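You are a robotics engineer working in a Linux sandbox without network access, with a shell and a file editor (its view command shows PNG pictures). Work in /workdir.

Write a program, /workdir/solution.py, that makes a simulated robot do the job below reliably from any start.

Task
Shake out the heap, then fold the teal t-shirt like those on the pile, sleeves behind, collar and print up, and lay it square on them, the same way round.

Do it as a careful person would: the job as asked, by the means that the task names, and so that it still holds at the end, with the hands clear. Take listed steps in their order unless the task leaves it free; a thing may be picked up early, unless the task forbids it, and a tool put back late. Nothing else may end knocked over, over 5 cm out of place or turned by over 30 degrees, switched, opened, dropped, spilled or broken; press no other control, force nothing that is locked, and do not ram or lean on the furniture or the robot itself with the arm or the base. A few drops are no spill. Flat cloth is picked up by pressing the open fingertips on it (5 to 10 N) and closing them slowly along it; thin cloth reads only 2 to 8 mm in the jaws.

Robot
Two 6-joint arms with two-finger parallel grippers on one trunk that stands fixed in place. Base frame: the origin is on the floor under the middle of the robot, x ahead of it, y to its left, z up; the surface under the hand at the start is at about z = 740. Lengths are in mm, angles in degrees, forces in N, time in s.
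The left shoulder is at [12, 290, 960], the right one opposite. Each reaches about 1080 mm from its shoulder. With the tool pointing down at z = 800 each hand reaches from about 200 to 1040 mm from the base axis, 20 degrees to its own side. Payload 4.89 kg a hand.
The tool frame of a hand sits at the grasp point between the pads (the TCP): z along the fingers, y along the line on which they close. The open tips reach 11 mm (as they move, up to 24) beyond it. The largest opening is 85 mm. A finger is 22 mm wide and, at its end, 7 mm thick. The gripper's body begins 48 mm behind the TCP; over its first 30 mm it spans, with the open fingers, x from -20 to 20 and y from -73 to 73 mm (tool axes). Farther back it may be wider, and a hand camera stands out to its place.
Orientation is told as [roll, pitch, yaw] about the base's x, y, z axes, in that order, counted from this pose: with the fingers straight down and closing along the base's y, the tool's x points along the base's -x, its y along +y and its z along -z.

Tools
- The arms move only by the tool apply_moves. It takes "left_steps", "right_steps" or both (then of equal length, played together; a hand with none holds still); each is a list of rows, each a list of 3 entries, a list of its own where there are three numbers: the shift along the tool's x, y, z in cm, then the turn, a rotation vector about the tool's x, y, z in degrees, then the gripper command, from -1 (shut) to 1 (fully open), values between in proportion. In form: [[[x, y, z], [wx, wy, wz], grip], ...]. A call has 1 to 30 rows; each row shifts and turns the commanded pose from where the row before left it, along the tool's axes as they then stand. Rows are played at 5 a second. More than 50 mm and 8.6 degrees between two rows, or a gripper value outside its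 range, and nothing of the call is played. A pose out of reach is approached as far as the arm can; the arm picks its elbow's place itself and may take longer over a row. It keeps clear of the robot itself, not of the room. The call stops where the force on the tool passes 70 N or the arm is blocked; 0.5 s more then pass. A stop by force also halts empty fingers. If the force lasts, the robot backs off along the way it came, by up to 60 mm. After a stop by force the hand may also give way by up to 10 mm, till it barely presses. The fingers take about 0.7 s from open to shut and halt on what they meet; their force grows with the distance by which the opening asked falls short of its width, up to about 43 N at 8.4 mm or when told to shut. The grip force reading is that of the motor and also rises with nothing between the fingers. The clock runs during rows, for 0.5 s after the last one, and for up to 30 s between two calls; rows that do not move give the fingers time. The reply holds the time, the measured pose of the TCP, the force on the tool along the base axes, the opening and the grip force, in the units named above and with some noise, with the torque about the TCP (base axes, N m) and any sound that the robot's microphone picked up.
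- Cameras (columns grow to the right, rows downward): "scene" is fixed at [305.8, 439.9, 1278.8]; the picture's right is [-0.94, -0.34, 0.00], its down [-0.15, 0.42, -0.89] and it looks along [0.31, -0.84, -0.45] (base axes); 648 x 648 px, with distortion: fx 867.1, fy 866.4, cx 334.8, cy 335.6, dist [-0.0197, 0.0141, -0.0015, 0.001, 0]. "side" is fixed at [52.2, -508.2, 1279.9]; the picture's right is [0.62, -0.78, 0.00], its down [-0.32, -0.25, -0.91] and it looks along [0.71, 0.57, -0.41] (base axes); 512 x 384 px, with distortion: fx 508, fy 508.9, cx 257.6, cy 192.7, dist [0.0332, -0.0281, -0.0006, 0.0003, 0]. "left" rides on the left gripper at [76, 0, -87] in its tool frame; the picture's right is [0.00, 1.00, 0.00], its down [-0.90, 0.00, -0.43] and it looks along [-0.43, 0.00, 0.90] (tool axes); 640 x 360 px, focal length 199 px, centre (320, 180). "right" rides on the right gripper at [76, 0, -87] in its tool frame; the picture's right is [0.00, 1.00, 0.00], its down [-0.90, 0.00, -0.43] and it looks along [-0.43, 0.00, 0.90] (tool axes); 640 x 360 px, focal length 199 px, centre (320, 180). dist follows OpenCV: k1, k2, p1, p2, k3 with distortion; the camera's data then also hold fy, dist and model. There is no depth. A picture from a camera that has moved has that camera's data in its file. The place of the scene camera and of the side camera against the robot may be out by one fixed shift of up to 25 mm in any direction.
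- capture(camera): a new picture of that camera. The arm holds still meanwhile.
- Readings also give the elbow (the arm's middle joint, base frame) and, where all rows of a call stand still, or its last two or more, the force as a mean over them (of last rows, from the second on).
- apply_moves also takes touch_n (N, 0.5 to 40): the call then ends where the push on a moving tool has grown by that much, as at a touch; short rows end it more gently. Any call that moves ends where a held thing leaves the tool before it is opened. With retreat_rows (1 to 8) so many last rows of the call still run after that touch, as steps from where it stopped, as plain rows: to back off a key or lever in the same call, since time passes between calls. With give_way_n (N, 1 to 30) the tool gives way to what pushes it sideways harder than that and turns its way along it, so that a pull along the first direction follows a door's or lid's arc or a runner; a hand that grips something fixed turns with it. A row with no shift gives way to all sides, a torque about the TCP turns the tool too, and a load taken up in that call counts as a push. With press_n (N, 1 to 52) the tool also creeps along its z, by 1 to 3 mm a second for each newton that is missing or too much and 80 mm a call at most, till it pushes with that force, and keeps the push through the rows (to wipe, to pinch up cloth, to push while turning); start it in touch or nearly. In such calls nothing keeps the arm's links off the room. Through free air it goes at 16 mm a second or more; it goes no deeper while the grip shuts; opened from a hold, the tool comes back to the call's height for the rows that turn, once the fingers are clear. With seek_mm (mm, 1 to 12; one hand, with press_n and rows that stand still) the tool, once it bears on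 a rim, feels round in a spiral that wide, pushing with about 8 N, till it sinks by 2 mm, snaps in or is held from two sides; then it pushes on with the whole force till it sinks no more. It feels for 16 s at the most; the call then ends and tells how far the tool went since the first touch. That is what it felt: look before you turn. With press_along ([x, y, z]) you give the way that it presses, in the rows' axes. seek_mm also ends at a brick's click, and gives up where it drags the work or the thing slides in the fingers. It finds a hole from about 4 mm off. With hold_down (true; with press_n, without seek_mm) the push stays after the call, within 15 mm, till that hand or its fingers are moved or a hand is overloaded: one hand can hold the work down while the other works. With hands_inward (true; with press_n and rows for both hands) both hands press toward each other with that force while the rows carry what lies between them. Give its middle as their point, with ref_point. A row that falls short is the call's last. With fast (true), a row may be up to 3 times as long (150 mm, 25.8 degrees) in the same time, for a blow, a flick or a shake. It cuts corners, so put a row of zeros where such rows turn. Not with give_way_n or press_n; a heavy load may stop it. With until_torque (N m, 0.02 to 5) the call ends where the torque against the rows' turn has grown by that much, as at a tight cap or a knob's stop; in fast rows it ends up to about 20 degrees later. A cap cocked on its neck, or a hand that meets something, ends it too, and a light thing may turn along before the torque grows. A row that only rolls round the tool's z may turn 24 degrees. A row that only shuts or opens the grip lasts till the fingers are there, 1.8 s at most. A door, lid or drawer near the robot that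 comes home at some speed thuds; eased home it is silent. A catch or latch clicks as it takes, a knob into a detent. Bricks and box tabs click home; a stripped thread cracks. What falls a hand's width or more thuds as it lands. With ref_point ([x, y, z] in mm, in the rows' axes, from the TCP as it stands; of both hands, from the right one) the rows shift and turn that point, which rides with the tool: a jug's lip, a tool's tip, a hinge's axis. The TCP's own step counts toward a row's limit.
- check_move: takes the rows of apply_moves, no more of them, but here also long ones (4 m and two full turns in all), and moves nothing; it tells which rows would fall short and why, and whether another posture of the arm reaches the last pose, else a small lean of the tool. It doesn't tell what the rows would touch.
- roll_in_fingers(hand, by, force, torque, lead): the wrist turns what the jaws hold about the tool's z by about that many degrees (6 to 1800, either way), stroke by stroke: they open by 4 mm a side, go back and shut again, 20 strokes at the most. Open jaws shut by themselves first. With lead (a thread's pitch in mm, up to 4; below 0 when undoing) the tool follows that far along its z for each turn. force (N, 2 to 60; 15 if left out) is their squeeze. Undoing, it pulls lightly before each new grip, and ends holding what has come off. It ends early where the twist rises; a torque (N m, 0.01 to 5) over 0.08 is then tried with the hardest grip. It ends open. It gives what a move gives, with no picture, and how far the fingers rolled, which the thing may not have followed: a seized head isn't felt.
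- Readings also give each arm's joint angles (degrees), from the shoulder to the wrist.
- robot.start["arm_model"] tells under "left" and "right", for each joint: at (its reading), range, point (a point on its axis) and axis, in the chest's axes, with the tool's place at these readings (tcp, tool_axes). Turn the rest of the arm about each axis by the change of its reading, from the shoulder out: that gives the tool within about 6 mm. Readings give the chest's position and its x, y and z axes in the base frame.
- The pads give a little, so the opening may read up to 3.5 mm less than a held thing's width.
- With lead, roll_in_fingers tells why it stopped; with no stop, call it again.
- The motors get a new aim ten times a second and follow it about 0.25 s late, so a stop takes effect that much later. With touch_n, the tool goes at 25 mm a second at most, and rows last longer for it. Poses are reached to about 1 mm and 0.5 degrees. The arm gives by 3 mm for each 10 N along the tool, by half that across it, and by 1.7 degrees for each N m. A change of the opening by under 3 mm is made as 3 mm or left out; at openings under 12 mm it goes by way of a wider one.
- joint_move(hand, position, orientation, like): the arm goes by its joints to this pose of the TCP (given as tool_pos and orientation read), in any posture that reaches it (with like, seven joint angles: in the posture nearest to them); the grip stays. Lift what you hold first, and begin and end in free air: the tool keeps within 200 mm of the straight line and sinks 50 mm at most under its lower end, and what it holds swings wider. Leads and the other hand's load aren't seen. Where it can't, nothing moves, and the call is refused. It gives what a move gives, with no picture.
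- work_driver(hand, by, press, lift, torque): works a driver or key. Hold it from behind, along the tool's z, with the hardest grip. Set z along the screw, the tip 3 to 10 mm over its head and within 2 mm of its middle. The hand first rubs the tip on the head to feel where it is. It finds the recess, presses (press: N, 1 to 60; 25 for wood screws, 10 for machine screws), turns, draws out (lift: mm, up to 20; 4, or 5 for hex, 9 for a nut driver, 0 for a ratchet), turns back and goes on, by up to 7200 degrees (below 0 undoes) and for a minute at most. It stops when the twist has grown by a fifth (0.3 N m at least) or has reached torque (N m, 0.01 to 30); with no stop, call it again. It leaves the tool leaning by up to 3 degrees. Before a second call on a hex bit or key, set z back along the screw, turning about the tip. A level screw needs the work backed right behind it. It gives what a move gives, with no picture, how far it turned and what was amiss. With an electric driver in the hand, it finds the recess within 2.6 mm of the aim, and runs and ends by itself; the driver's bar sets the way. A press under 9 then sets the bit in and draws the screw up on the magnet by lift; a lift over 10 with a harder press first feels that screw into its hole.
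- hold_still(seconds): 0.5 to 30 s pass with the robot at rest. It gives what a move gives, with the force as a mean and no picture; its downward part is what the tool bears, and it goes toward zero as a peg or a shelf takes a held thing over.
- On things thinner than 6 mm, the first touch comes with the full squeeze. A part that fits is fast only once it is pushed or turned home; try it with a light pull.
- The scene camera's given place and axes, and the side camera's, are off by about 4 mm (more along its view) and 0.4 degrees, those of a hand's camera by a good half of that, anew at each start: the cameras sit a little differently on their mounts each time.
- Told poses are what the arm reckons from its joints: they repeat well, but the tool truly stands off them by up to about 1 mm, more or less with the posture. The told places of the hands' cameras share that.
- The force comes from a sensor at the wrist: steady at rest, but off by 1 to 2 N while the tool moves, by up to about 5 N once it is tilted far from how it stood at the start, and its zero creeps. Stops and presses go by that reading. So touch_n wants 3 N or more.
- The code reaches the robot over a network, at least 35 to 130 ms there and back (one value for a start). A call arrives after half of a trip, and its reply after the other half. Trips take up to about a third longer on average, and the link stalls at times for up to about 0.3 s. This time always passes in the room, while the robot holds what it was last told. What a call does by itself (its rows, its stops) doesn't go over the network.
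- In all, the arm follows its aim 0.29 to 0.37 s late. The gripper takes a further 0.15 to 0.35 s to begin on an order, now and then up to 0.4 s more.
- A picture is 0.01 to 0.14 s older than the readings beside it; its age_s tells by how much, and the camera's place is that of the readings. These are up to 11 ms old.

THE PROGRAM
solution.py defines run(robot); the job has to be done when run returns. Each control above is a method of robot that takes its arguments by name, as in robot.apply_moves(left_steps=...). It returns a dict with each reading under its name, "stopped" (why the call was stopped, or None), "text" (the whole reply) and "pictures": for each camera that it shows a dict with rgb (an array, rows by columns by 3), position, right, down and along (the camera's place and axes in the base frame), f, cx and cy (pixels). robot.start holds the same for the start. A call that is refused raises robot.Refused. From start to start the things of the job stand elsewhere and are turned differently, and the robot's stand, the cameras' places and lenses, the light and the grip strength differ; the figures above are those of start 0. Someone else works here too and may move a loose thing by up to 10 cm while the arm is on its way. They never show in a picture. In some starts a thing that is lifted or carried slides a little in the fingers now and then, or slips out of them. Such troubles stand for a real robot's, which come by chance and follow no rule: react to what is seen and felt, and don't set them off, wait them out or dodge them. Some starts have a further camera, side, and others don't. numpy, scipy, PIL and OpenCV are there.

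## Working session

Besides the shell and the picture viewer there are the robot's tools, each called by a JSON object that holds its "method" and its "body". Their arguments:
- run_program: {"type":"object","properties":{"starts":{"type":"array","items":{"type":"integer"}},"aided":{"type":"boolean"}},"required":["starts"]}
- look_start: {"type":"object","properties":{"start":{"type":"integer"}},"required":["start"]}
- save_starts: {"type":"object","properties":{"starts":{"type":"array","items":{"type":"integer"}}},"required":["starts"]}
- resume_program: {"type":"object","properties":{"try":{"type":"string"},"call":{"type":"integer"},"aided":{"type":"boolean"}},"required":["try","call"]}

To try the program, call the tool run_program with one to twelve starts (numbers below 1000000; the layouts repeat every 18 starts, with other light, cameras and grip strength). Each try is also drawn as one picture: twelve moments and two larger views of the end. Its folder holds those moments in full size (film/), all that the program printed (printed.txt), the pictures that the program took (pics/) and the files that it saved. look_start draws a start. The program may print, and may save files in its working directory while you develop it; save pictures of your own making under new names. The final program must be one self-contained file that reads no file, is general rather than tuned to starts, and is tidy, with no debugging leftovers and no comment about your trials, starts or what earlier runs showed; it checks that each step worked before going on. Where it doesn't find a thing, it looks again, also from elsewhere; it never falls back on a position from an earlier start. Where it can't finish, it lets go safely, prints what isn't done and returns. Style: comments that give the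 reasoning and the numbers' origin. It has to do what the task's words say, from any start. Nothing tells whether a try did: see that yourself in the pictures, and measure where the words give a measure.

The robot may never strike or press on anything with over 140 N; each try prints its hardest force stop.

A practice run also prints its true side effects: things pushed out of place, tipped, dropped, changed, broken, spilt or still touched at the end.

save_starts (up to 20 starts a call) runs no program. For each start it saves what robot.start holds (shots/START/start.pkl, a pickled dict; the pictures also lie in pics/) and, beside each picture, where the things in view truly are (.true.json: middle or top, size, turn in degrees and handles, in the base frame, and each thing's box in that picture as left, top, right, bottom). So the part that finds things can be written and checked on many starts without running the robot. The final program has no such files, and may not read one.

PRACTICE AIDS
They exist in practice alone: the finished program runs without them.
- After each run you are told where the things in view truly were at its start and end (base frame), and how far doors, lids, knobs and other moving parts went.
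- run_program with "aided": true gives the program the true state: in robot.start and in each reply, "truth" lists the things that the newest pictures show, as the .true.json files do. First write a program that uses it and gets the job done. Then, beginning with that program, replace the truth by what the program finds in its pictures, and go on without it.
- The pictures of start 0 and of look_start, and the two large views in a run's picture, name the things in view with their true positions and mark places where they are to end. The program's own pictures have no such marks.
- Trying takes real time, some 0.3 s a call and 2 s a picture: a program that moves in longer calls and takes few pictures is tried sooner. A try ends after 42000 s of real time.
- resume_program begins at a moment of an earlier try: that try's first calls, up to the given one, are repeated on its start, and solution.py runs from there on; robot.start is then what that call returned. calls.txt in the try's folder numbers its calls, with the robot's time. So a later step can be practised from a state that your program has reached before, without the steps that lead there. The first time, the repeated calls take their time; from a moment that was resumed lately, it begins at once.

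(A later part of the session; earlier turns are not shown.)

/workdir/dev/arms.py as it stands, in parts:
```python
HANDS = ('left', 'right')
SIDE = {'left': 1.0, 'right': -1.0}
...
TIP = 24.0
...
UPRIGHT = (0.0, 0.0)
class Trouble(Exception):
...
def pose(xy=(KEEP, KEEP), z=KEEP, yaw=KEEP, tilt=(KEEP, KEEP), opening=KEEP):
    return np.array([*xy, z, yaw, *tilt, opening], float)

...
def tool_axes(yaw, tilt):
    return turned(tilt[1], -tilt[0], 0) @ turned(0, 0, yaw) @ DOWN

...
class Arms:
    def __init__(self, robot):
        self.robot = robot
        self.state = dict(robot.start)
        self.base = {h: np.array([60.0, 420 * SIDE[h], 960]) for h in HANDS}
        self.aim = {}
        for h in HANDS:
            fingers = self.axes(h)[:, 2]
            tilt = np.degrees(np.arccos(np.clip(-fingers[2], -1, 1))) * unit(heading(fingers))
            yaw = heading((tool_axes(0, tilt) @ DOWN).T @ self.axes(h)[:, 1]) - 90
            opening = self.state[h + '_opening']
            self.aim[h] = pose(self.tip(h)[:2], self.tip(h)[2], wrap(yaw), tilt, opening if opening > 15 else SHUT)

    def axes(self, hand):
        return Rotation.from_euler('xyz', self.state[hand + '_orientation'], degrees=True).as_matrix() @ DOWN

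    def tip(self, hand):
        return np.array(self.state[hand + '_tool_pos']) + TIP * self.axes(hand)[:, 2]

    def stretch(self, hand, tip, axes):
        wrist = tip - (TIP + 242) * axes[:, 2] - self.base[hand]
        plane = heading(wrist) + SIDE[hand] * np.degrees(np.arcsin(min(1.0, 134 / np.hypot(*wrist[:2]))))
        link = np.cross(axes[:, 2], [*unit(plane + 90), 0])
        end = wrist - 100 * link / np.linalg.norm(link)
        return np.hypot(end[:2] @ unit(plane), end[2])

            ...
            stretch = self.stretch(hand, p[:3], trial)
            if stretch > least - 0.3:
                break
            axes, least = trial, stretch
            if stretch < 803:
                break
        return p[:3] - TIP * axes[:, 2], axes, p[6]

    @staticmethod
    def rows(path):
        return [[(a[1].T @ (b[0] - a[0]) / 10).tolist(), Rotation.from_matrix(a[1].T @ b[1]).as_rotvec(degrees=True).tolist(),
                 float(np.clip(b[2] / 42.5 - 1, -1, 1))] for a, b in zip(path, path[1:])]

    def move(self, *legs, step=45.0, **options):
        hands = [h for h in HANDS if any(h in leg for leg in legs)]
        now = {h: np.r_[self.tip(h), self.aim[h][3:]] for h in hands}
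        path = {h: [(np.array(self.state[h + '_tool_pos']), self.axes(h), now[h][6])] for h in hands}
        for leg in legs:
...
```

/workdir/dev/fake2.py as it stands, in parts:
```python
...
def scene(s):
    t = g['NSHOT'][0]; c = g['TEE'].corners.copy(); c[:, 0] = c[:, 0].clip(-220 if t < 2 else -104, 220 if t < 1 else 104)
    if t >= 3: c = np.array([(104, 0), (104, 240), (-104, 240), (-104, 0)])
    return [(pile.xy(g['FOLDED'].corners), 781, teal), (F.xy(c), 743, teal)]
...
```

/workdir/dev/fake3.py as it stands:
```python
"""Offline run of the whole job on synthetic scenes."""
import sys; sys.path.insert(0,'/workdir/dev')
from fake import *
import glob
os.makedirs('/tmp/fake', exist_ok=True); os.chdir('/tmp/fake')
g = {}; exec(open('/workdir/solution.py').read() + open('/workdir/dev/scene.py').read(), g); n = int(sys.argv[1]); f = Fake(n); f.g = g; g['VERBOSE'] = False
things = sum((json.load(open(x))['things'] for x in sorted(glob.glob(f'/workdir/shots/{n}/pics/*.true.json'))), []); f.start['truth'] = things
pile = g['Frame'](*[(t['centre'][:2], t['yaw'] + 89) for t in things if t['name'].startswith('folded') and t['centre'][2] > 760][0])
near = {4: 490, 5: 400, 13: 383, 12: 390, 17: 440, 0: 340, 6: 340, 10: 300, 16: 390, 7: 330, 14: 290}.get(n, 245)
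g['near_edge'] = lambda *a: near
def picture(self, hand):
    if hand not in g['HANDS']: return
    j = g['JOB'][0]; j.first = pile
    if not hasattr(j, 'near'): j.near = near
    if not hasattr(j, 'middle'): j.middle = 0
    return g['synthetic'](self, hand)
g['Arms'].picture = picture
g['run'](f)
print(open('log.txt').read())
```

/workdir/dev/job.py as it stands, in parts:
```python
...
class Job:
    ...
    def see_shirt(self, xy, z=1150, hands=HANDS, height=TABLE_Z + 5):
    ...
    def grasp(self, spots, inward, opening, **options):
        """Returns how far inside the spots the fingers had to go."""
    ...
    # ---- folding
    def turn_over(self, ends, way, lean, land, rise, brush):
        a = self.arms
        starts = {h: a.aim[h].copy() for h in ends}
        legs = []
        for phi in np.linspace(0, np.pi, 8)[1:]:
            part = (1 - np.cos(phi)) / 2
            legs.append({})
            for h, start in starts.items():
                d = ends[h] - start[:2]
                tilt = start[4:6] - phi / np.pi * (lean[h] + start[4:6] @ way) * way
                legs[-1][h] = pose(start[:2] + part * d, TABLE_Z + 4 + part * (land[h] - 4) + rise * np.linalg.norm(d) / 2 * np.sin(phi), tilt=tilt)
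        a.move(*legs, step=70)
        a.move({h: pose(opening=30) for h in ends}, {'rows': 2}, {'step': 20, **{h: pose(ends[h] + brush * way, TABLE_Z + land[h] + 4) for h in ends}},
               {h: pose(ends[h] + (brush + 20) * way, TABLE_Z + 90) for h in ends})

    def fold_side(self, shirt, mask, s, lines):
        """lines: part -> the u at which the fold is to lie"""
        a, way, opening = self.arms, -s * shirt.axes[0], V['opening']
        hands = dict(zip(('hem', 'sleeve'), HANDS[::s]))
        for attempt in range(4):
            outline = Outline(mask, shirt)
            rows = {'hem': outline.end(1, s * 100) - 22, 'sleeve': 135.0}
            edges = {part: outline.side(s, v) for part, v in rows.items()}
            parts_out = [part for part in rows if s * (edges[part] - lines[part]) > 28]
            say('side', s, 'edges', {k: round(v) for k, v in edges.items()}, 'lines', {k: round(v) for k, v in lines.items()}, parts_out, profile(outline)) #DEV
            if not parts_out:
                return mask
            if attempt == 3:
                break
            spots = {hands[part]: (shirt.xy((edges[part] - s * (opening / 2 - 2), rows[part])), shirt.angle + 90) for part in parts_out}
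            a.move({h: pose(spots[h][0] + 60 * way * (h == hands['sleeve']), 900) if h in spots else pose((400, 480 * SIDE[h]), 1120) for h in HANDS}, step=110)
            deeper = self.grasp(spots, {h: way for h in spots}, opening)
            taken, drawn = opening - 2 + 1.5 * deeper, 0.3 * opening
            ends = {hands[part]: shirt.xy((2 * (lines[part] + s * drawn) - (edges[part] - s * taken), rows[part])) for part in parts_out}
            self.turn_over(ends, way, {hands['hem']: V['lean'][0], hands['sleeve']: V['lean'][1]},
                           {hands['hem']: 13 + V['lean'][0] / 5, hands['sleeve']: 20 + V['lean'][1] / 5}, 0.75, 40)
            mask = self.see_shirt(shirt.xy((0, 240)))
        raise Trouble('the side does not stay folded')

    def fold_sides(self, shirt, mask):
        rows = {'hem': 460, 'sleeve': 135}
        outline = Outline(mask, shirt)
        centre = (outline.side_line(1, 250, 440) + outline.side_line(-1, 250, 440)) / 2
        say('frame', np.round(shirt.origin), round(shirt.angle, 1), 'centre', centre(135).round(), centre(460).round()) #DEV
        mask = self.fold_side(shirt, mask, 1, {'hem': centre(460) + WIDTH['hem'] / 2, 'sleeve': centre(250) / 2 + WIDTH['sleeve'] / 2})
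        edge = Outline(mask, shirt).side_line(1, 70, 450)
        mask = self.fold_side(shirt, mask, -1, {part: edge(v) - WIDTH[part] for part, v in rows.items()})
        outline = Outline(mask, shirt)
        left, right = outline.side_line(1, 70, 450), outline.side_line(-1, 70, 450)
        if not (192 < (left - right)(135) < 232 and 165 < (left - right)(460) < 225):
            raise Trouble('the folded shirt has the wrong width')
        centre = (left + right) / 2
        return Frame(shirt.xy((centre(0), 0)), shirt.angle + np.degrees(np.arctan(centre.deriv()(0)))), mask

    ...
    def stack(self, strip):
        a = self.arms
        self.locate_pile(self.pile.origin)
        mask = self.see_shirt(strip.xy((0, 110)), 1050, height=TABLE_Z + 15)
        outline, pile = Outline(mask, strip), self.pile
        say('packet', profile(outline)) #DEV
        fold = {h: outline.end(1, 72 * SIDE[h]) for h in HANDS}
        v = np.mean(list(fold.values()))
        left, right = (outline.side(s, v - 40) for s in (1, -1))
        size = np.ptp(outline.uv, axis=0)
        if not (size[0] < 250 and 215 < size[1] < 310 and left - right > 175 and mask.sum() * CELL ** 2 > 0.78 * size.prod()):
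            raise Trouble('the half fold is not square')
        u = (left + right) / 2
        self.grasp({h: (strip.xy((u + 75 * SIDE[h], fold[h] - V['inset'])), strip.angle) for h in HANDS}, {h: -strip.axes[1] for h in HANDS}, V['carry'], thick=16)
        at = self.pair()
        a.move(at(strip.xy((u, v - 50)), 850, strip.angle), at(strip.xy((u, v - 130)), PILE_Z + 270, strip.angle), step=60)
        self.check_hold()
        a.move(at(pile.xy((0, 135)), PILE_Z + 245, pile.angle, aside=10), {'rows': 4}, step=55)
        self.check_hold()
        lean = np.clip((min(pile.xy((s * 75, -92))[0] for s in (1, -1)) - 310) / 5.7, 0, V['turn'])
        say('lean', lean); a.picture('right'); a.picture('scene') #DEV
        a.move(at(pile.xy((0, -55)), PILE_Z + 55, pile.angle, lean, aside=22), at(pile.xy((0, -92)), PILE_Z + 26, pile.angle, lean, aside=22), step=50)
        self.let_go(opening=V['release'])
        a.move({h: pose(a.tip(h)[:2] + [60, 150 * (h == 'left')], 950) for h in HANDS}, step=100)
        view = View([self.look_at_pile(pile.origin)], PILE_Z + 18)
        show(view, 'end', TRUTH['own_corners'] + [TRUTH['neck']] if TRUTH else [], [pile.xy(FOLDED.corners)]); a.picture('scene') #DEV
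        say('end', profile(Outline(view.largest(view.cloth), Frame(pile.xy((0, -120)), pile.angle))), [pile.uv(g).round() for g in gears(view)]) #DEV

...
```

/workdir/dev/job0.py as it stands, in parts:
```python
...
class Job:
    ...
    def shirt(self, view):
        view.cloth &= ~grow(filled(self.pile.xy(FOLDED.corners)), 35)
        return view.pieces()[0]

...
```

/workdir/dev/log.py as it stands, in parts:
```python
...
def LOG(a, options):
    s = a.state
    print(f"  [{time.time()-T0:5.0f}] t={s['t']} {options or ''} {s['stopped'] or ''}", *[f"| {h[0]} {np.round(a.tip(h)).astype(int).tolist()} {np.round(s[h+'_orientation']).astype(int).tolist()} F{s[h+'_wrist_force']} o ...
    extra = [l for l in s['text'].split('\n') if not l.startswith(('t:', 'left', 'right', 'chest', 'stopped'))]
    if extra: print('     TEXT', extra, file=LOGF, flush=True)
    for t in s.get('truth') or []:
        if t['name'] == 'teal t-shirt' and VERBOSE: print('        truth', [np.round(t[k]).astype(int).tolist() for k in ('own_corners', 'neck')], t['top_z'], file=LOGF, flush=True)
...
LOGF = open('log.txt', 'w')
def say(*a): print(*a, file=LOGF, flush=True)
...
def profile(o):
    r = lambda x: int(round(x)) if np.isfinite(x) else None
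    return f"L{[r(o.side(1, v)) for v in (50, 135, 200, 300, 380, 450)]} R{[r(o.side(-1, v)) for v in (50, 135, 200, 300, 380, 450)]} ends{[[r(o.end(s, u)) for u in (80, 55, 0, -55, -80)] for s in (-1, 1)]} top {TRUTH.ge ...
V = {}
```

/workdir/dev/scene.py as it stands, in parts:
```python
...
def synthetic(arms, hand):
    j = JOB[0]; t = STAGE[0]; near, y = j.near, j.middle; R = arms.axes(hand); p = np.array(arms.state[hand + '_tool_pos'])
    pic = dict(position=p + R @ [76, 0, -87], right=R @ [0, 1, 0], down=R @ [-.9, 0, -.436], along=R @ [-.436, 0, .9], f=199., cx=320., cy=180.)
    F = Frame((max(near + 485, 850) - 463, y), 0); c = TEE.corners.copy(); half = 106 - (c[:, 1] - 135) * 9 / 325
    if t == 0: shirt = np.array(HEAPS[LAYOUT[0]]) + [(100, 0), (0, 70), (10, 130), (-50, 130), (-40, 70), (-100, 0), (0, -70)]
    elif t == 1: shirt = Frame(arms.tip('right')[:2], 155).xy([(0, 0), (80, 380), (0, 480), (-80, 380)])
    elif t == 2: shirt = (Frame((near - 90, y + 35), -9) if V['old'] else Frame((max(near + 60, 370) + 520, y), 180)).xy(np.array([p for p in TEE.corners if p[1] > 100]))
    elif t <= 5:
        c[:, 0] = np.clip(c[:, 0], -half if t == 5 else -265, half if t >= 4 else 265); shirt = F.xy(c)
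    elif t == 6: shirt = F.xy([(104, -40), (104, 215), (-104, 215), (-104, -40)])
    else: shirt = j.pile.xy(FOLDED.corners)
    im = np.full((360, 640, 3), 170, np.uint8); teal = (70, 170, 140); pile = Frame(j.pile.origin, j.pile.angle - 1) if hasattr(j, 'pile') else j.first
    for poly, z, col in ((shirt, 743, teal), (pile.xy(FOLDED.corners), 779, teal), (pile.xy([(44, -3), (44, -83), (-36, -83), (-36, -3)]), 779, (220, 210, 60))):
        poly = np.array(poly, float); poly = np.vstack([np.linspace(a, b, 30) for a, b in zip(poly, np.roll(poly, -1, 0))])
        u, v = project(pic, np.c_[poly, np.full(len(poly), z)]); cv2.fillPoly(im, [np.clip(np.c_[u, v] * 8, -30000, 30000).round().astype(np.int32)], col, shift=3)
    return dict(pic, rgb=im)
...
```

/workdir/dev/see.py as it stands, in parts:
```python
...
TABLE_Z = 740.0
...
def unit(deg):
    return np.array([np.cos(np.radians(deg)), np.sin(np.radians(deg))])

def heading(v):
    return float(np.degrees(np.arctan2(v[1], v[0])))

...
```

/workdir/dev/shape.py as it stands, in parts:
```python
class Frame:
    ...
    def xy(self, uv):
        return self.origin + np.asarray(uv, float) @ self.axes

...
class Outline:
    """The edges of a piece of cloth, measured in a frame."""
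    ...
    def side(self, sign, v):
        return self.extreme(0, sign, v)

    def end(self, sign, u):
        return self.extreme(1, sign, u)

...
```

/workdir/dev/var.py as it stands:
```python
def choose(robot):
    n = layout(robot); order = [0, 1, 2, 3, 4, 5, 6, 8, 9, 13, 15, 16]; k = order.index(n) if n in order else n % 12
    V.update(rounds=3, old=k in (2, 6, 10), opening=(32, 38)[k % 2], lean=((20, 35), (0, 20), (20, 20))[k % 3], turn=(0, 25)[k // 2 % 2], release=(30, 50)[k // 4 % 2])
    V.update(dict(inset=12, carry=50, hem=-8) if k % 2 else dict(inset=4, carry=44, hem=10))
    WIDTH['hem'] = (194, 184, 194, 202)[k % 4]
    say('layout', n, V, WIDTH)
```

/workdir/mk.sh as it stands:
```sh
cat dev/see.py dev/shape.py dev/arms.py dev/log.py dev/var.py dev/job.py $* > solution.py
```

View /workdir/view/a.png

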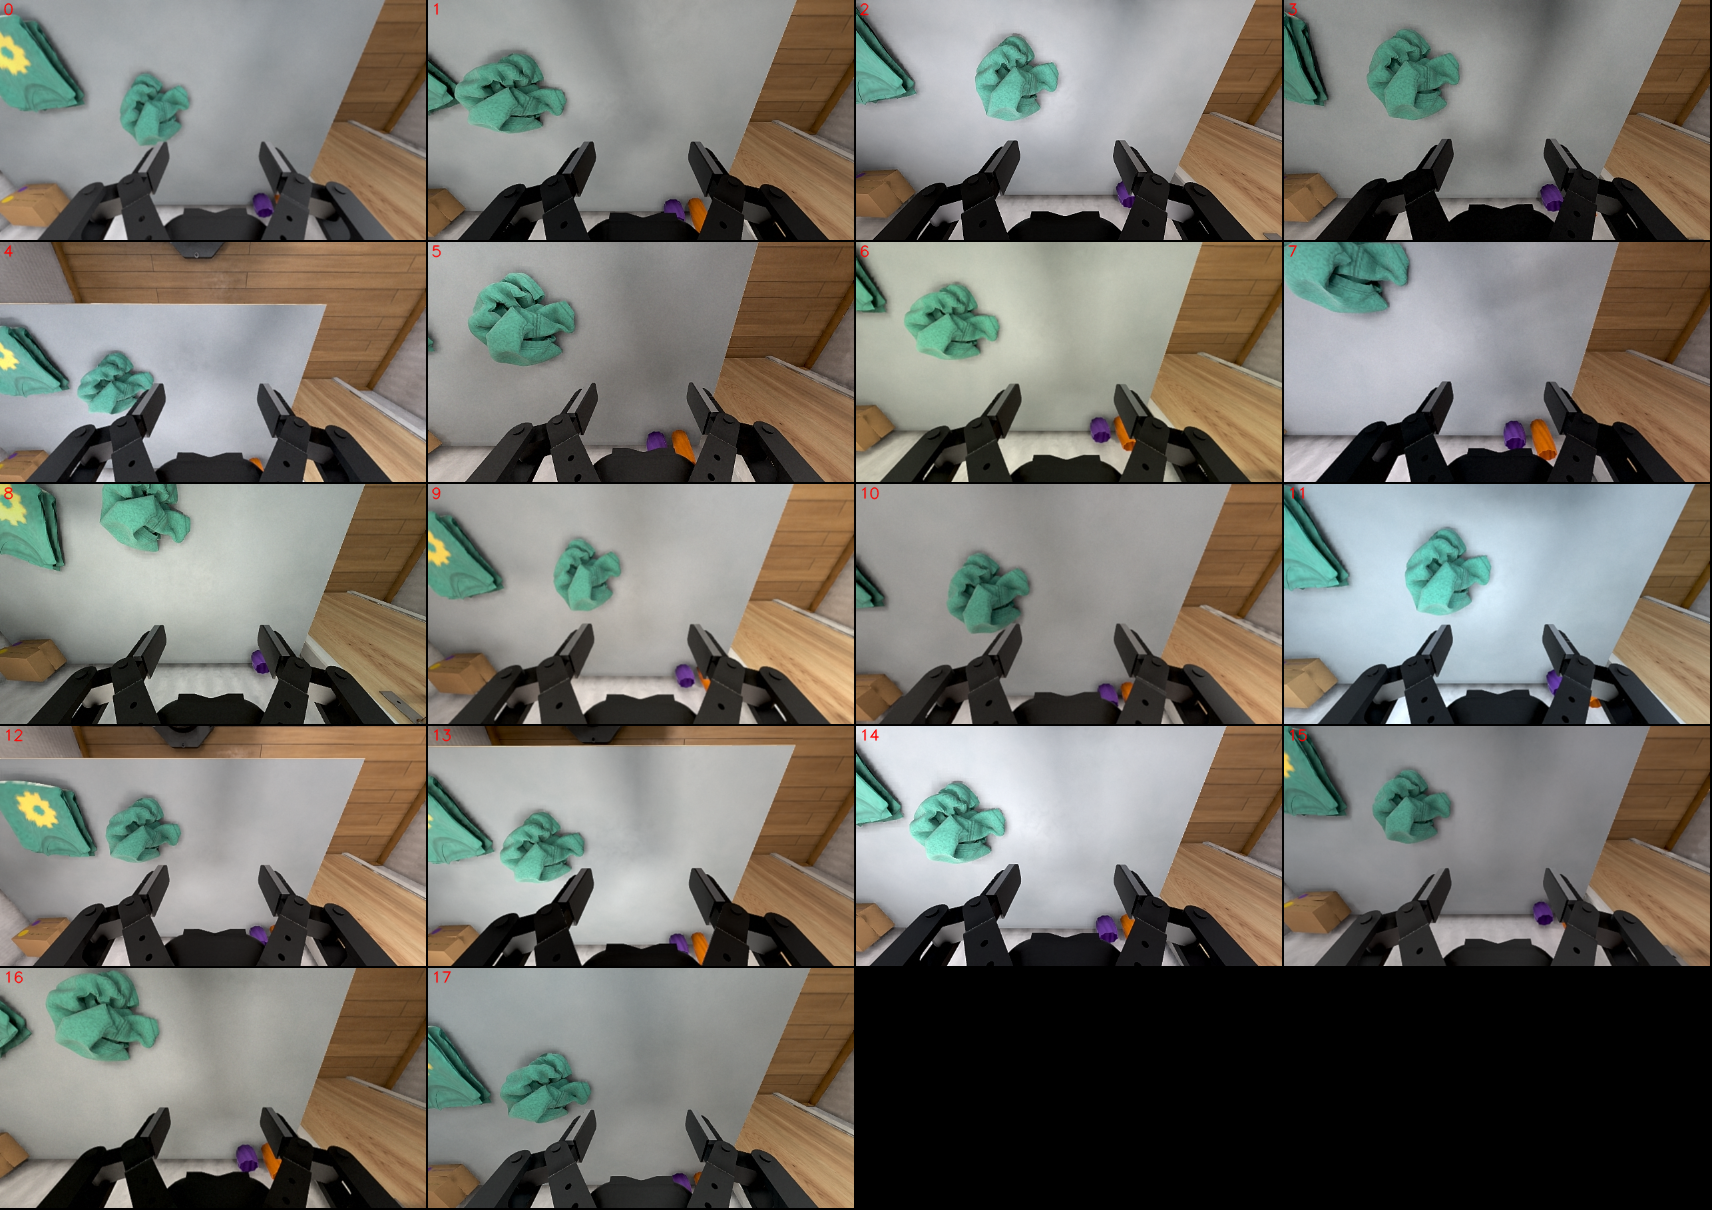

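```bash
cd /workdir; cp dev/job.py dev/job1.py; python3 - <<'E'
s=open('dev/job.py').read()
old=s[s.index("    def turn_over("):s.index("    def fold_sides(")]
new='''    def turn_over(self, ends, way, lean, land, rise, brush):
        a = self.arms
        starts = {h: a.aim[h].copy() for h in ends}
        legs = []
        for phi in np.linspace(0, np.pi, 8)[1:]:
            part = (1 - np.cos(phi)) / 2
            legs.append({})
            for h, start in starts.items():
                d = ends[h] - start[:2]
                z = (1 - part) * max(start[2], TABLE_Z + 4) + part * (TABLE_Z + land[h]) + rise * np.linalg.norm(d) / 2 * np.sin(phi)
                legs[-1][h] = pose(start[:2] + part * d, z, tilt=start[4:6] - phi / np.pi * (lean[h] + start[4:6] @ way) * way)
        a.move(*legs, step=70)
        a.move({h: pose(opening=30) for h in ends}, {'rows': 2}, {'step': 20, **{h: pose(ends[h] + brush * way, TABLE_Z + land[h] + 4) for h in ends}},
               {h: pose(ends[h] + (brush + 20) * way, TABLE_Z + 90) for h in ends})

    def fold_side(self, shirt, mask, s, lines):
        """lines: part -> the u at which the fold is to lie"""
        a, way, opening = self.arms, -s * shirt.axes[0], V['opening']
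        hands = dict(zip(('hem', 'sleeve'), HANDS[::s]))
        for attempt in range(4):
            outline = Outline(mask, shirt)
            rows = {'sleeve': 135.0, 'hem': outline.end(1, s * 100) - 22}
            edges = {part: outline.side(s, v) for part, v in rows.items()}
            parts_out = [part for part in rows if s * (edges[part] - lines[part]) > 28]
            say('side', s, 'edges', {k: round(v) for k, v in edges.items()}, 'lines', {k: round(v) for k, v in lines.items()}, parts_out, profile(outline)) #DEV
            if not parts_out:
                return mask
            if attempt == 3:
                break
            ends = {}
            for part in parts_out:
                h = hands[part]
                spot = shirt.xy((edges[part] - s * (opening / 2 - 2), rows[part]))
                if not ends:
                    a.move({k: pose(spot + 100 * way, 950) if k == h else pose((380, shirt.origin[1] + 450 * SIDE[k]), 1150) for k in HANDS}, step=110)
                else:
                    first = hands['sleeve']
                    a.move({first: pose(shirt.xy((s * 180, 135)), TABLE_Z + 45)}, {first: pose(shirt.xy((s * 165, 135)), tilt=-35 * way)})
                    a.move({h: pose(spot, 950, 0, UPRIGHT)}, step=110)
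                deeper = self.grasp({h: (spot, shirt.angle + 90)}, {h: way}, opening)
                taken, drawn = opening - 2 + 1.5 * deeper, 0.3 * opening
                ends[h] = shirt.xy((2 * (lines[part] + s * drawn) - (edges[part] - s * taken), rows[part]))
            self.turn_over(ends, way, {hands['hem']: V['lean'][0], hands['sleeve']: 35},
                           {hands['hem']: 13 + V['lean'][0] / 5, hands['sleeve']: 27}, 0.75, 40)
            mask = self.see_shirt(shirt.xy((0, 240)))
        raise Trouble('the side does not stay folded')

'''
s=s.replace(old,new); open('dev/job.py','w').write(s)
s=open('dev/scene.py').read()
s=s.replace("elif t <= 5:\n        c[:, 0] = np.clip(c[:, 0], -half if t == 5 else -265, half if t >= 4 else 265)","elif t <= 7:\n        c[:, 0] = np.clip(c[:, 0], -half if t == 7 else -265, half if t >= 5 else 265)").replace("elif t == 6:","elif t == 8:")
open('dev/scene.py','w').write(s)
s=open('dev/var.py').read().replace("((20, 35), (0, 20), (20, 20))","((20, 35), (0, 35), (30, 35))"); open('dev/var.py','w').write(s)
E
sh mk.sh; for n in 0 1 4 5 8 12 13 16 17; do echo "== $n"; timeout 200 python3 dev/fake3.py $n 2>&1 > /tmp/f$n.txt; grep -E -A1 '!!!|EXC|Error|Trouble|done' /tmp/f$n.txt | cut -c1-220 | head -12; done
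```

```text
== 0
done
layout 0 {'rounds': 3, 'old': False, 'opening': 32, 'lean': (20, 35), 'turn': 0, 'release': 30, 'inset': 4, 'carry': 44, 'hem': 10} {'sleeve': 212.0, 'hem': 194}
== 1
done
layout 1 {'rounds': 3, 'old': False, 'opening': 38, 'lean': (0, 35), 'turn': 0, 'release': 30, 'inset': 12, 'carry': 50, 'hem': -8} {'sleeve': 212.0, 'hem': 184}
== 4
done
layout 4 {'rounds': 3, 'old': False, 'opening': 32, 'lean': (0, 35), 'turn': 0, 'release': 50, 'inset': 4, 'carry': 44, 'hem': 10} {'sleeve': 212.0, 'hem': 194}
--
   !!! clearance (66, 'w2', 'w2') stretch 820 cam z 1000
  [    2] t=100.2   | l [784, -424, 1024] [55, -54, -110] F[0.0, 0.0, 0.0] o4.0 | r [811, -572, 1024] [0, 0, 100] F[0.0, 0.0, 0.0] o4.0
--
   !!! clearance (111, 'w3', 'w2') stretch 820 cam z 870
  [    2] t=102.2   | l [561, -464, 805] [2, -27, -80] F[0.0, 0.0, 0.0] o4.0 | r [587, -612, 805] [0, 0, 100] F[0.0, 0.0, 0.0] o4.0
== 5
done
layout 5 {'rounds': 3, 'old': False, 'opening': 38, 'lean': (30, 35), 'turn': 0, 'release': 50, 'inset': 12, 'carry': 50, 'hem': -8} {'sleeve': 212.0, 'hem': 184}
== 8
done
layout 8 {'rounds': 3, 'old': False, 'opening': 38, 'lean': (0, 35), 'turn': 25, 'release': 50, 'inset': 12, 'carry': 50, 'hem': -8} {'sleeve': 212.0, 'hem': 202}
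== 12
done
layout 12 {'rounds': 3, 'old': False, 'opening': 32, 'lean': (20, 35), 'turn': 0, 'release': 30, 'inset': 4, 'carry': 44, 'hem': 10} {'sleeve': 212.0, 'hem': 194}
== 13
done
layout 13 {'rounds': 3, 'old': False, 'opening': 38, 'lean': (20, 35), 'turn': 0, 'release': 30, 'inset': 12, 'carry': 50, 'hem': -8} {'sleeve': 212.0, 'hem': 184}
== 16
done
layout 16 {'rounds': 3, 'old': False, 'opening': 38, 'lean': (30, 35), 'turn': 25, 'release': 30, 'inset': 12, 'carry': 50, 'hem': -8} {'sleeve': 212.0, 'hem': 202}
== 17
done
layout 17 {'rounds': 3, 'old': False, 'opening': 38, 'lean': (30, 35), 'turn': 0, 'release': 50, 'inset': 12, 'carry': 50, 'hem': -8} {'sleeve': 212.0, 'hem': 184}
--
   !!! clearance (28, 'body', 'w2') stretch 803 cam z 796
  [    2] t=74.2   | l [597, 113, 767] [-35, 0, 0] F[0.0, 0.0, 0.0] o4.0 | r [922, 71, 759] [-20, -37, 7] F[0.0, 0.0, 0.0] o4.0
   !!! clearance (19, 'body', 'w2') stretch 803 cam z 785
  [    2] t=76.4   | l [597, 173, 830] [-35, 0, 0] F[0.0, 0.0, 0.0] o30.0 | r [922, 131, 830] [-13, -48, 6] F[0.0, 0.0, 0.0] o30.0
   !!! clearance (23, 'body', 'w2') stretch 802 cam z 847
  [    2] t=78.0   | l [677, 263, 1150] [0, 5, 0] F[0.0, 0.0, 0.0] o85.0 | r [677, -17, 1150] [0, 5, 0] F[0.0, 0.0, 0.0] o85.0
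```

```bash
cd /workdir; sed -n '/^frame/,$p' /tmp/f1.txt | sed 's/F\[0.0, 0.0, 0.0\]//g' | cut -c1-170; sed -n '/^frame/,/packet/p' /tmp/f4.txt | sed 's/F\[0.0, 0.0, 0.0\]//g' | cut -c1-170
```

```text
frame [387. 195.] -0.0 centre 0.0 -0.0
side 1 edges {'sleeve': 259, 'hem': 177} lines {'hem': 92, 'sleeve': 106} ['sleeve', 'hem'] L[161, 259, 225, 179, 177, 177] R[-161, -259, -225, -179, -179, -177] ends[[17
  [    1] t=47.0   | l [380, 645, 1150] [0, 5, 0]  o85.0 | r [522, 337, 950] [5, 1, 0]  o85.0
  [    1] t=48.6   | l [380, 645, 1150] [0, 5, 0]  o85.0 | r [522, 437, 747] [0, -24, 15]  o38.0
  [    1] t=49.8 {'press_n': 7.0}  | l [380, 645, 1150] [0, 5, 0]  o85.0 | r [522, 437, 747] [0, -24, 15]  o4.0
  [    1] t=51.2   | l [380, 645, 1150] [0, 5, 0]  o85.0 | r [522, 360, 785] [34, -9, 12]  o4.0
  [    1] t=53.0   | l [846, 355, 950] [0, 0, 0]  o85.0 | r [522, 360, 785] [34, -9, 12]  o4.0
  [    1] t=54.6   | l [846, 355, 743] [0, 0, 0]  o38.0 | r [522, 360, 785] [34, -9, 12]  o4.0
  [    1] t=55.8 {'press_n': 7.0}  | l [846, 355, 743] [0, 0, 0]  o4.0 | r [522, 360, 785] [34, -9, 12]  o4.0
  [    2] t=57.8   | l [846, 261, 753] [0, 0, 0]  o4.0 | r [522, 207, 767] [34, -9, 12]  o4.0
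  [    2] t=60.0   | l [846, 201, 830] [0, 0, 0]  o30.0 | r [522, 147, 830] [34, -9, 12]  o30.0
  [    2] t=61.4   | l [602, 335, 1150] [0, 5, 0]  o85.0 | r [602, 55, 1150] [0, 5, 0]  o85.0
side 1 edges {'sleeve': 107, 'hem': 99} lines {'hem': 92, 'sleeve': 106} [] L[109, 107, 105, 103, 101, 99] R[-161, -259, -225, -179, -177, -177] ends[[19, 1, 17, 1, 17], 
side -1 edges {'sleeve': -259, 'hem': -177} lines {'hem': -85, 'sleeve': -106} ['sleeve', 'hem'] L[109, 107, 105, 103, 101, 99] R[-161, -259, -225, -179, -177, -177] ends
  [    2] t=62.8   | l [522, 53, 950] [0, 5, 0]  o85.0 | r [380, -255, 1150] [0, 5, 0]  o85.0
  [    2] t=64.4   | l [522, -47, 743] [0, 0, 0]  o38.0 | r [380, -255, 1150] [0, 5, 0]  o85.0
  [    2] t=65.6 {'press_n': 7.0}  | l [522, -47, 743] [0, 0, 0]  o4.0 | r [380, -255, 1150] [0, 5, 0]  o85.0
  [    2] t=67.0   | l [522, 30, 785] [-35, 0, 0]  o4.0 | r [380, -255, 1150] [0, 5, 0]  o85.0
  [    2] t=68.8   | l [522, 30, 785] [-35, 0, 0]  o4.0 | r [844, 35, 950] [3, -6, 0]  o85.0
  [    2] t=70.4   | l [522, 30, 785] [-35, 0, 0]  o4.0 | r [844, 35, 743] [0, 0, 0]  o38.0
  [    2] t=71.6 {'press_n': 7.0}  | l [522, 30, 785] [-35, 0, 0]  o4.0 | r [844, 35, 743] [0, 0, 0]  o4.0
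  [    2] t=73.6   | l [522, 184, 767] [-35, 0, 0]  o4.0 | r [844, 143, 753] [6, -10, -1]  o4.0
  [    2] t=75.8   | l [522, 244, 830] [-35, 0, 0]  o30.0 | r [844, 203, 830] [13, -19, -2]  o30.0
  [    2] t=77.2   | l [602, 335, 1150] [0, 5, 0]  o85.0 | r [602, 55, 1150] [0, 5, 0]  o85.0
side -1 edges {'sleeve': -107, 'hem': -99} lines {'hem': -85, 'sleeve': -106} [] L[109, 107, 105, 103, 101, 99] R[-109, -107, -105, -103, -101, -99] ends[[19, 1, 17, 1, 1
  [    2] t=79.4   | l [846, 274, 747] [0, 0, -90]  o40.0 | r [846, 116, 750] [0, -18, 90]  o40.0
  [    2] t=80.6 {'press_n': 7.0}  | l [846, 274, 747] [0, 0, -90]  o4.0 | r [846, 116, 750] [0, -18, 90]  o4.0
  [    2] t=84.0   | l [380, 274, 766] [30, 0, -90]  o4.0 | r [380, 116, 766] [-31, -17, 95]  o4.0
  [    2] t=86.0   | l [340, 274, 830] [30, 0, -90]  o30.0 | r [340, 116, 830] [-31, -17, 95]  o30.0
  [    2] t=87.6   | l [480, 363, 1120] [0, 0, 0]  o85.0 | r [404, -237, 1080] [0, 5, 0]  o85.0
pile [ 429. -237.] 21.1 0.98 truth None None middle 195
  [    2] t=88.8   | l [472, 335, 1050] [0, 5, 0]  o85.0 | r [472, 55, 1050] [0, 5, 0]  o85.0
packet L[105, 107, 107, None, None, None] R[-105, -105, -105, None, None, None] ends[[-37, -37, -37, -37, -37], [211, 211, 211, 211, 211]] top None neck 
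  [    2] t=91.0   | l [586, 270, 753] [0, 0, -90]  o50.0 | r [586, 120, 753] [0, 0, 90]  o50.0
  [    2] t=92.2 {'press_n': 7.0}  | l [586, 270, 753] [0, 0, -90]  o4.0 | r [586, 120, 753] [0, 0, 90]  o4.0
  [    2] t=94.0   | l [468, 270, 1049] [0, 0, -90]  o4.0 | r [468, 120, 1049] [0, 0, 90]  o4.0
  [    2] t=97.0   | l [526, -117, 1024] [0, -10, -68]  o4.0 | r [583, -256, 1024] [0, 0, 112]  o4.0
lean 0.0
  [    2] t=99.0   | l [316, -202, 805] [0, -22, -68]  o4.0 | r [372, -341, 805] [0, 0, 112]  o4.0
  [    2] t=100.2   | l [316, -202, 865] [0, -22, -68]  o30.0 | r [372, -341, 865] [0, 0, 112]  o30.0
  [    2] t=101.2   | l [376, -52, 950] [0, -22, -68]  o30.0 | r [432, -341, 950] [0, 0, 112]  o30.0
  [    2] t=103.0   | l [480, 363, 1120] [0, 0, 0]  o85.0 | r [404, -237, 1080] [0, 5, 0]  o85.0
end L[98, 98, 97, None, None, None] R[-93, -95, -98, None, None, None] ends[[12, 11, 8, 9, 9], [221, 220, 221, 218, 218]] top None neck  [array([  6., -44.])]

frame [512.   0.] 0.0 centre -0.0 0.0
side 1 edges {'sleeve': 260, 'hem': 178} lines {'hem': 97, 'sleeve': 106} ['sleeve', 'hem'] L[164, 260, 226, 178, 178, 178] R[-162, -258, -226, -178, -178, -176] ends[[16
  [    1] t=48.6   | l [380, 450, 1150] [0, 5, 0]  o85.0 | r [647, 146, 950] [0, 5, 0]  o85.0
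  [    2] t=50.2   | l [380, 450, 1150] [0, 5, 0]  o85.0 | r [647, 246, 744] [0, 0, 0]  o32.0
  [    2] t=51.4 {'press_n': 7.0}  | l [380, 450, 1150] [0, 5, 0]  o85.0 | r [647, 246, 744] [0, 0, 0]  o4.0
  [    2] t=52.8   | l [380, 450, 1150] [0, 5, 0]  o85.0 | r [647, 165, 785] [35, 0, 0]  o4.0
  [    2] t=54.8   | l [970, 164, 950] [-3, -15, 0]  o85.0 | r [647, 165, 785] [35, 0, 0]  o4.0
  [    2] t=56.4   | l [970, 164, 745] [0, -9, 0]  o32.0 | r [647, 165, 785] [35, 0, 0]  o4.0
  [    2] t=57.6 {'press_n': 7.0}  | l [970, 164, 745] [0, -9, 0]  o4.0 | r [647, 165, 785] [35, 0, 0]  o4.0
  [    2] t=59.6   | l [970, 66, 753] [-2, -16, 0]  o4.0 | r [647, 2, 767] [35, 0, 0]  o4.0
  [    2] t=61.8   | l [970, 6, 830] [-5, -22, 1]  o30.0 | r [647, -58, 830] [35, 0, 0]  o30.0
  [    2] t=63.2   | l [727, 140, 1150] [0, 5, 0]  o85.0 | r [727, -140, 1150] [0, 5, 0]  o85.0
side 1 edges {'sleeve': 106, 'hem': 98} lines {'hem': 97, 'sleeve': 106} [] L[108, 106, 106, 102, 100, 100] R[-164, -260, -224, -178, -178, -176] ends[[18, 2, 16, 2, 16],
side -1 edges {'sleeve': -260, 'hem': -176} lines {'hem': -95, 'sleeve': -105} ['sleeve', 'hem'] L[108, 106, 106, 102, 100, 100] R[-164, -260, -224, -178, -178, -176] end
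  [    2] t=64.8   | l [647, -146, 950] [0, 5, 0]  o85.0 | r [380, -450, 1150] [0, 5, 0]  o85.0
  [    2] t=66.4   | l [647, -246, 744] [0, 0, 0]  o32.0 | r [380, -450, 1150] [0, 5, 0]  o85.0
  [    2] t=67.6 {'press_n': 7.0}  | l [647, -246, 744] [0, 0, 0]  o4.0 | r [380, -450, 1150] [0, 5, 0]  o85.0
  [    2] t=69.0   | l [647, -165, 785] [-35, 0, 0]  o4.0 | r [380, -450, 1150] [0, 5, 0]  o85.0
  [    2] t=71.0   | l [647, -165, 785] [-35, 0, 0]  o4.0 | r [972, -162, 950] [3, -16, 0]  o85.0
  [    2] t=72.6   | l [647, -165, 785] [-35, 0, 0]  o4.0 | r [972, -162, 745] [0, -9, 0]  o32.0
  [    2] t=73.8 {'press_n': 7.0}  | l [647, -165, 785] [-35, 0, 0]  o4.0 | r [972, -162, 745] [0, -9, 0]  o4.0
  [    2] t=75.8   | l [647, 0, 767] [-35, 0, 0]  o4.0 | r [972, -64, 753] [2, -17, 0]  o4.0
  [    2] t=78.0   | l [647, 60, 830] [-35, 0, 0]  o30.0 | r [972, -4, 830] [5, -23, -1]  o30.0
  [    2] t=79.4   | l [727, 140, 1150] [0, 5, 0]  o85.0 | r [727, -140, 1150] [0, 5, 0]  o85.0
side -1 edges {'sleeve': -106, 'hem': -98} lines {'hem': -95, 'sleeve': -105} [] L[108, 106, 106, 102, 100, 100] R[-108, -106, -104, -102, -100, -98] ends[[18, 2, 16, 2, 
  [    2] t=81.6   | l [974, 79, 752] [0, -30, -75]  o40.0 | r [974, -79, 752] [0, -30, 75]  o40.0
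  [    2] t=82.8 {'press_n': 7.0}  | l [974, 79, 752] [0, -30, -75]  o4.0 | r [974, -79, 752] [0, -30, 75]  o4.0
  [    2] t=86.2   | l [524, 79, 766] [25, -35, -83]  o4.0 | r [524, -79, 766] [-25, -35, 83]  o4.0
  [    2] t=88.2   | l [484, 79, 830] [25, -35, -83]  o30.0 | r [484, -79, 830] [-25, -35, 83]  o30.0
  [    2] t=90.0   | l [480, 300, 1120] [0, 0, 0]  o85.0 | r [639, -522, 1080] [0, 5, 0]  o85.0
pile [ 665. -522.] 9.1 0.98 truth None None middle 0
  [    2] t=91.4   | l [597, 140, 1050] [0, 5, 0]  o85.0 | r [597, -140, 1050] [0, 5, 0]  o85.0
packet L[104, 106, 106, None, None, None] R[-106, -106, -106, None, None, None] ends[[-38, -38, -38, -38, -38], [210, 210, 210, 210, 210]] top None neck 
```

```bash
cd /workdir; grep -H -B1 SHORT runs/011_*/log.txt | cut -c1-260; grep -H -E "^pile|^near" runs/011_*/log.txt | awk 'NR%3!=0' | cut -c1-200; grep -h TEXT runs/011_*/log.txt | cut -c1-250 | sort | uniq -c | sort -rn | head -20
```

```text
runs/011_start1/log.txt-  [   47] t=61.3   | l [834, 349, 912] [0, 5, 0] F[-0.4, 0.2, -0.6] o85.1 | r [522, 374, 899] [7, 0, 0] F[-0.4, -0.7, 0.5] o85.1
runs/011_start1/log.txt:SHORT 3 left 14
--
runs/011_start1/log.txt-  [   53] t=67.9   | l [849, 303, 860] [0, 0, 0] F[0.1, -0.3, 0.1] o0.0 | r [521, 331, 860] [7, -26, 13] F[-0.2, -1.9, 1.6] o0.0
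runs/011_start1/log.txt:SHORT 4 left 48
runs/011_start1/log.txt:SHORT 4 right 129
--
runs/011_start1/log.txt-  [   77] t=99.2   | l [388, 266, 859] [29, 0, -90] F[0.0, -0.8, -1.1] o30.0 | r [378, 114, 860] [-31, -17, 95] F[-0.5, -3.0, 2.8] o30.0
runs/011_start1/log.txt:SHORT 6 left 46
runs/011_start1/log.txt:SHORT 6 right 36
--
runs/011_start12/log.txt-  [   46] t=61.2   | l [863, 247, 908] [0, 5, 0] F[0.3, 0.1, -0.4] o85.1 | r [545, 271, 903] [0, 5, 0] F[1.3, -0.1, 0.2] o85.1
runs/011_start12/log.txt:SHORT 3 left 8
runs/011_start12/log.txt-  [   47] t=63.6   | l [866, 250, 859] [0, 3, 0] F[0.2, -0.5, 0.1] o58.2 | r [543, 274, 898] [0, 5, 0] F[0.8, -0.5, -0.2] o58.2
runs/011_start12/log.txt:SHORT 4 right 56
--
runs/011_start13/log.txt-     TEXT ['stops so far: 1']
runs/011_start13/log.txt:SHORT 3 left 71
runs/011_start13/log.txt:SHORT 3 right 95
--
runs/011_start13/log.txt-     TEXT ['stops so far: 2']
runs/011_start13/log.txt:SHORT 4 left 31
runs/011_start13/log.txt:SHORT 4 right 65
--
runs/011_start16/log.txt-     TEXT ['stops so far: 1']
runs/011_start16/log.txt:SHORT 3 left 69
runs/011_start16/log.txt:SHORT 3 right 93
--
runs/011_start16/log.txt-     TEXT ['stops so far: 1']
runs/011_start16/log.txt:SHORT 4 left 10
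--
runs/011_start16/log.txt-     TEXT ['stops so far: 1']
runs/011_start16/log.txt:SHORT 6 left 7
--
runs/011_start17/log.txt-  [   46] t=58.6   | l [920, 281, 900] [0, 3, 0] F[-0.1, 0.3, -0.1] o85.2 | r [598, 294, 904] [4, 2, 0] F[0.4, -0.3, 0.0] o85.2
runs/011_start17/log.txt:SHORT 3 right 7
runs/011_start17/log.txt-  [   48] t=61.0   | l [919, 281, 861] [0, 2, 0] F[-0.4, 0.5, 0.3] o61.2 | r [598, 294, 906] [4, 1, 0] F[0.1, -0.8, 0.5] o61.2
runs/011_start17/log.txt:SHORT 4 right 67
--
runs/011_start17/log.txt-  [   50] t=64.0   | l [919, 278, 860] [1, 0, 0] F[-0.6, 0.1, 0.4] o0.0 | r [597, 294, 905] [4, 1, 0] F[0.5, -0.1, 0.7] o0.0
runs/011_start17/log.txt:SHORT 4 left 94
runs/011_start17/log.txt:SHORT 4 right 162
--
runs/011_start17/log.txt-     TEXT ['stops so far: 1']
runs/011_start17/log.txt:SHORT 4 left 154
runs/011_start17/log.txt:SHORT 4 right 221
--
runs/011_start4/log.txt-  [   89] t=110.1   | l [786, -416, 1026] [50, -52, -106] F[2.1, -1.2, -0.2] o0.0 | r [815, -573, 1027] [0, 0, 100] F[0.5, 0.6, 0.6] o0.0
runs/011_start4/log.txt:SHORT 7 left 11
--
runs/011_start5/log.txt-     TEXT ['stops so far: 1']
runs/011_start5/log.txt:SHORT 3 left 80
runs/011_start5/log.txt:SHORT 3 right 107
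--
runs/011_start5/log.txt-     TEXT ['stops so far: 1']
runs/011_start5/log.txt:SHORT 4 left 12
runs/011_start5/log.txt:SHORT 4 right 26
--
runs/011_start6/log.txt-  [   47] t=62.7   | l [846, 270, 859] [0, 0, 0] F[-0.1, -0.1, 0.0] o32.0 | r [523, 332, 860] [0, 2, 0] F[-0.1, -0.1, 0.2] o32.5
runs/011_start6/log.txt:SHORT 4 right 18
runs/011_start1/log.txt:near 242.0
runs/011_start1/log.txt:pile [ 430. -240.] 20.0 0.88 truth [428.0, -237.0, 771.0] -68.0 middle 190
runs/011_start12/log.txt:near 388.0
runs/011_start12/log.txt:pile [ 564. -323.] -5.2 0.89 truth [563.0, -320.0, 771.0] -93.0 middle 85
runs/011_start13/log.txt:near 384.0
runs/011_start13/log.txt:pile [ 573. -292.] 13.9 0.89 truth [570.0, -289.0, 771.0] -74.0 middle 131
runs/011_start16/log.txt:near 336.0
runs/011_start16/log.txt:pile [ 566. -292.] 28.2 0.89 truth [565.0, -291.0, 771.0] -60.0 middle 147
runs/011_start17/log.txt:near 440.0
runs/011_start17/log.txt:pile [ 670. -292.] 6.4 0.88 truth [666.0, -290.0, 771.0] -82.0 middle 120
runs/011_start4/log.txt:near 490.0
runs/011_start4/log.txt:pile [ 668. -523.] 8.7 0.88 truth [664.0, -522.0, 771.0] -80.0 middle 0
runs/011_start5/log.txt:near 388.0
runs/011_start5/log.txt:pile [ 616. -278.] -2.4 0.87 truth [617.0, -282.0, 771.0] -91.0 middle 125
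runs/011_start6/log.txt:near 336.0
runs/011_start6/log.txt:pile [ 499. -294.] -0.9 0.85 truth [499.0, -291.0, 771.0] -90.0 middle 106
     75      TEXT ['stops so far: 1']
     25      TEXT ['stops so far: 2']
```

```bash
cd /workdir; grep -n "def stretch" -A24 dev/arms.py | head -5; python3 - <<'E'
s=open('dev/arms.py').read()
if 'def wrist' not in s:
    old=s[s.index("    def stretch("):s.index("    @staticmethod\n    def rows")]
    new='''    def wrist(self, hand, tip, axes):
        return tip - (TIP + 242) * axes[:, 2] - self.base[hand]

    def stretch(self, hand, tip, axes):
        wrist = self.wrist(hand, tip, axes)
        plane = heading(wrist) + SIDE[hand] * np.degrees(np.arcsin(min(1.0, 134 / np.hypot(*wrist[:2]))))
        link = np.cross(axes[:, 2], [*unit(plane + 90), 0])
        end = wrist - 100 * link / np.linalg.norm(link)
        return np.hypot(end[:2] @ unit(plane), end[2])

    def reaching(self, hand, p):
        """TCP, axes and opening for a pose; the hand leans outward or inward as far as its reach needs."""
        outward = unit(heading(p[:3] - self.base[hand]) + 5 * SIDE[hand])
        least = np.inf
        for lean in range(80):
            trial = tool_axes(p[3], p[4:6] + lean * outward)
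            stretch = self.stretch(hand, p[:3], trial)
            if stretch > least - 0.3:
                break
            axes, least = trial, stretch
            if stretch < 803:
                break
        for lean in range(1, 45):
            if np.hypot(*self.wrist(hand, p[:3], axes)[:2]) > 250:
                break
            axes = tool_axes(p[3], p[4:6] - lean * outward)
        return p[:3] - TIP * axes[:, 2], axes, p[6]

'''
    s=s.replace(old,new); open('dev/arms.py','w').write(s)
s=open('dev/job.py').read()
s=s.replace("lean = np.clip((min(pile.xy((s * 75, -92))[0] for s in (1, -1)) - 310) / 5.7, 0, V['turn'])","lean = V['turn']"); open('dev/job.py','w').write(s)
s=open('dev/log.py').read()
if 'SHORT' not in s:
    s=s.replace("    extra = [","    for h in HANDS:\n        e = np.linalg.norm(a.tip(h)[:2] - a.aim[h][:2])\n        if e > 8: print('     SHORT', h, round(e), file=LOGF, flush=True)\n    extra = ["); open('dev/log.py','w').write(s)
E
sh mk.sh; for n in 1 3 8; do timeout 200 python3 dev/fake3.py $n 2>&1 > /tmp/f$n.txt; grep -E -A1 '!!!|EXC|Error|Trouble|done|SHORT' /tmp/f$n.txt | cut -c1-220 | head -12; done; grep -A3 '^lean' /tmp/f3.txt /tmp/f8.txt | cut -c1-200
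```

```text
47:    def stretch(self, hand, tip, axes):
48-        wrist = tip - (TIP + 242) * axes[:, 2] - self.base[hand]
49-        plane = heading(wrist) + SIDE[hand] * np.degrees(np.arcsin(min(1.0, 134 / np.hypot(*wrist[:2]))))
50-        link = np.cross(axes[:, 2], [*unit(plane + 90), 0])
51-        end = wrist - 100 * link / np.linalg.norm(link)
done
layout 1 {'rounds': 3, 'old': False, 'opening': 38, 'lean': (0, 35), 'turn': 0, 'release': 30, 'inset': 12, 'carry': 50, 'hem': -8} {'sleeve': 212.0, 'hem': 184}
done
layout 3 {'rounds': 3, 'old': False, 'opening': 38, 'lean': (20, 35), 'turn': 25, 'release': 30, 'inset': 12, 'carry': 50, 'hem': -8} {'sleeve': 212.0, 'hem': 202}
done
layout 8 {'rounds': 3, 'old': False, 'opening': 38, 'lean': (0, 35), 'turn': 25, 'release': 50, 'inset': 12, 'carry': 50, 'hem': -8} {'sleeve': 212.0, 'hem': 202}
/tmp/f3.txt:lean 25
/tmp/f3.txt-  [    2] t=100.0   | l [391, -328, 805] [26, -21, -112] F[0.0, 0.0, 0.0] o4.0 | r [347, -471, 805] [-9, 0, 73] F[0.0, 0.0, 0.0] o4.0
/tmp/f3.txt-  [    2] t=101.2   | l [391, -328, 865] [26, -21, -112] F[0.0, 0.0, 0.0] o30.0 | r [347, -471, 865] [-9, 0, 73] F[0.0, 0.0, 0.0] o30.0
/tmp/f3.txt-  [    2] t=102.2   | l [451, -178, 950] [26, -21, -112] F[0.0, 0.0, 0.0] o30.0 | r [407, -471, 950] [-22, 0, 73] F[0.0, 0.0, 0.0] o30.0
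--
/tmp/f8.txt:lean 25
/tmp/f8.txt-  [    2] t=99.6   | l [381, -151, 805] [26, -21, -117] F[0.0, 0.0, 0.0] o4.0 | r [325, -290, 805] [-22, 3, 68] F[0.0, 0.0, 0.0] o4.0
/tmp/f8.txt-  [    2] t=100.8   | l [381, -151, 865] [26, -21, -117] F[0.0, 0.0, 0.0] o50.0 | r [325, -290, 865] [-22, 3, 68] F[0.0, 0.0, 0.0] o50.0
/tmp/f8.txt-  [    2] t=101.8   | l [441, -1, 950] [26, -21, -117] F[0.0, 0.0, 0.0] o50.0 | r [385, -290, 950] [-25, 0, 68] F[0.0, 0.0, 0.0] o50.0
```

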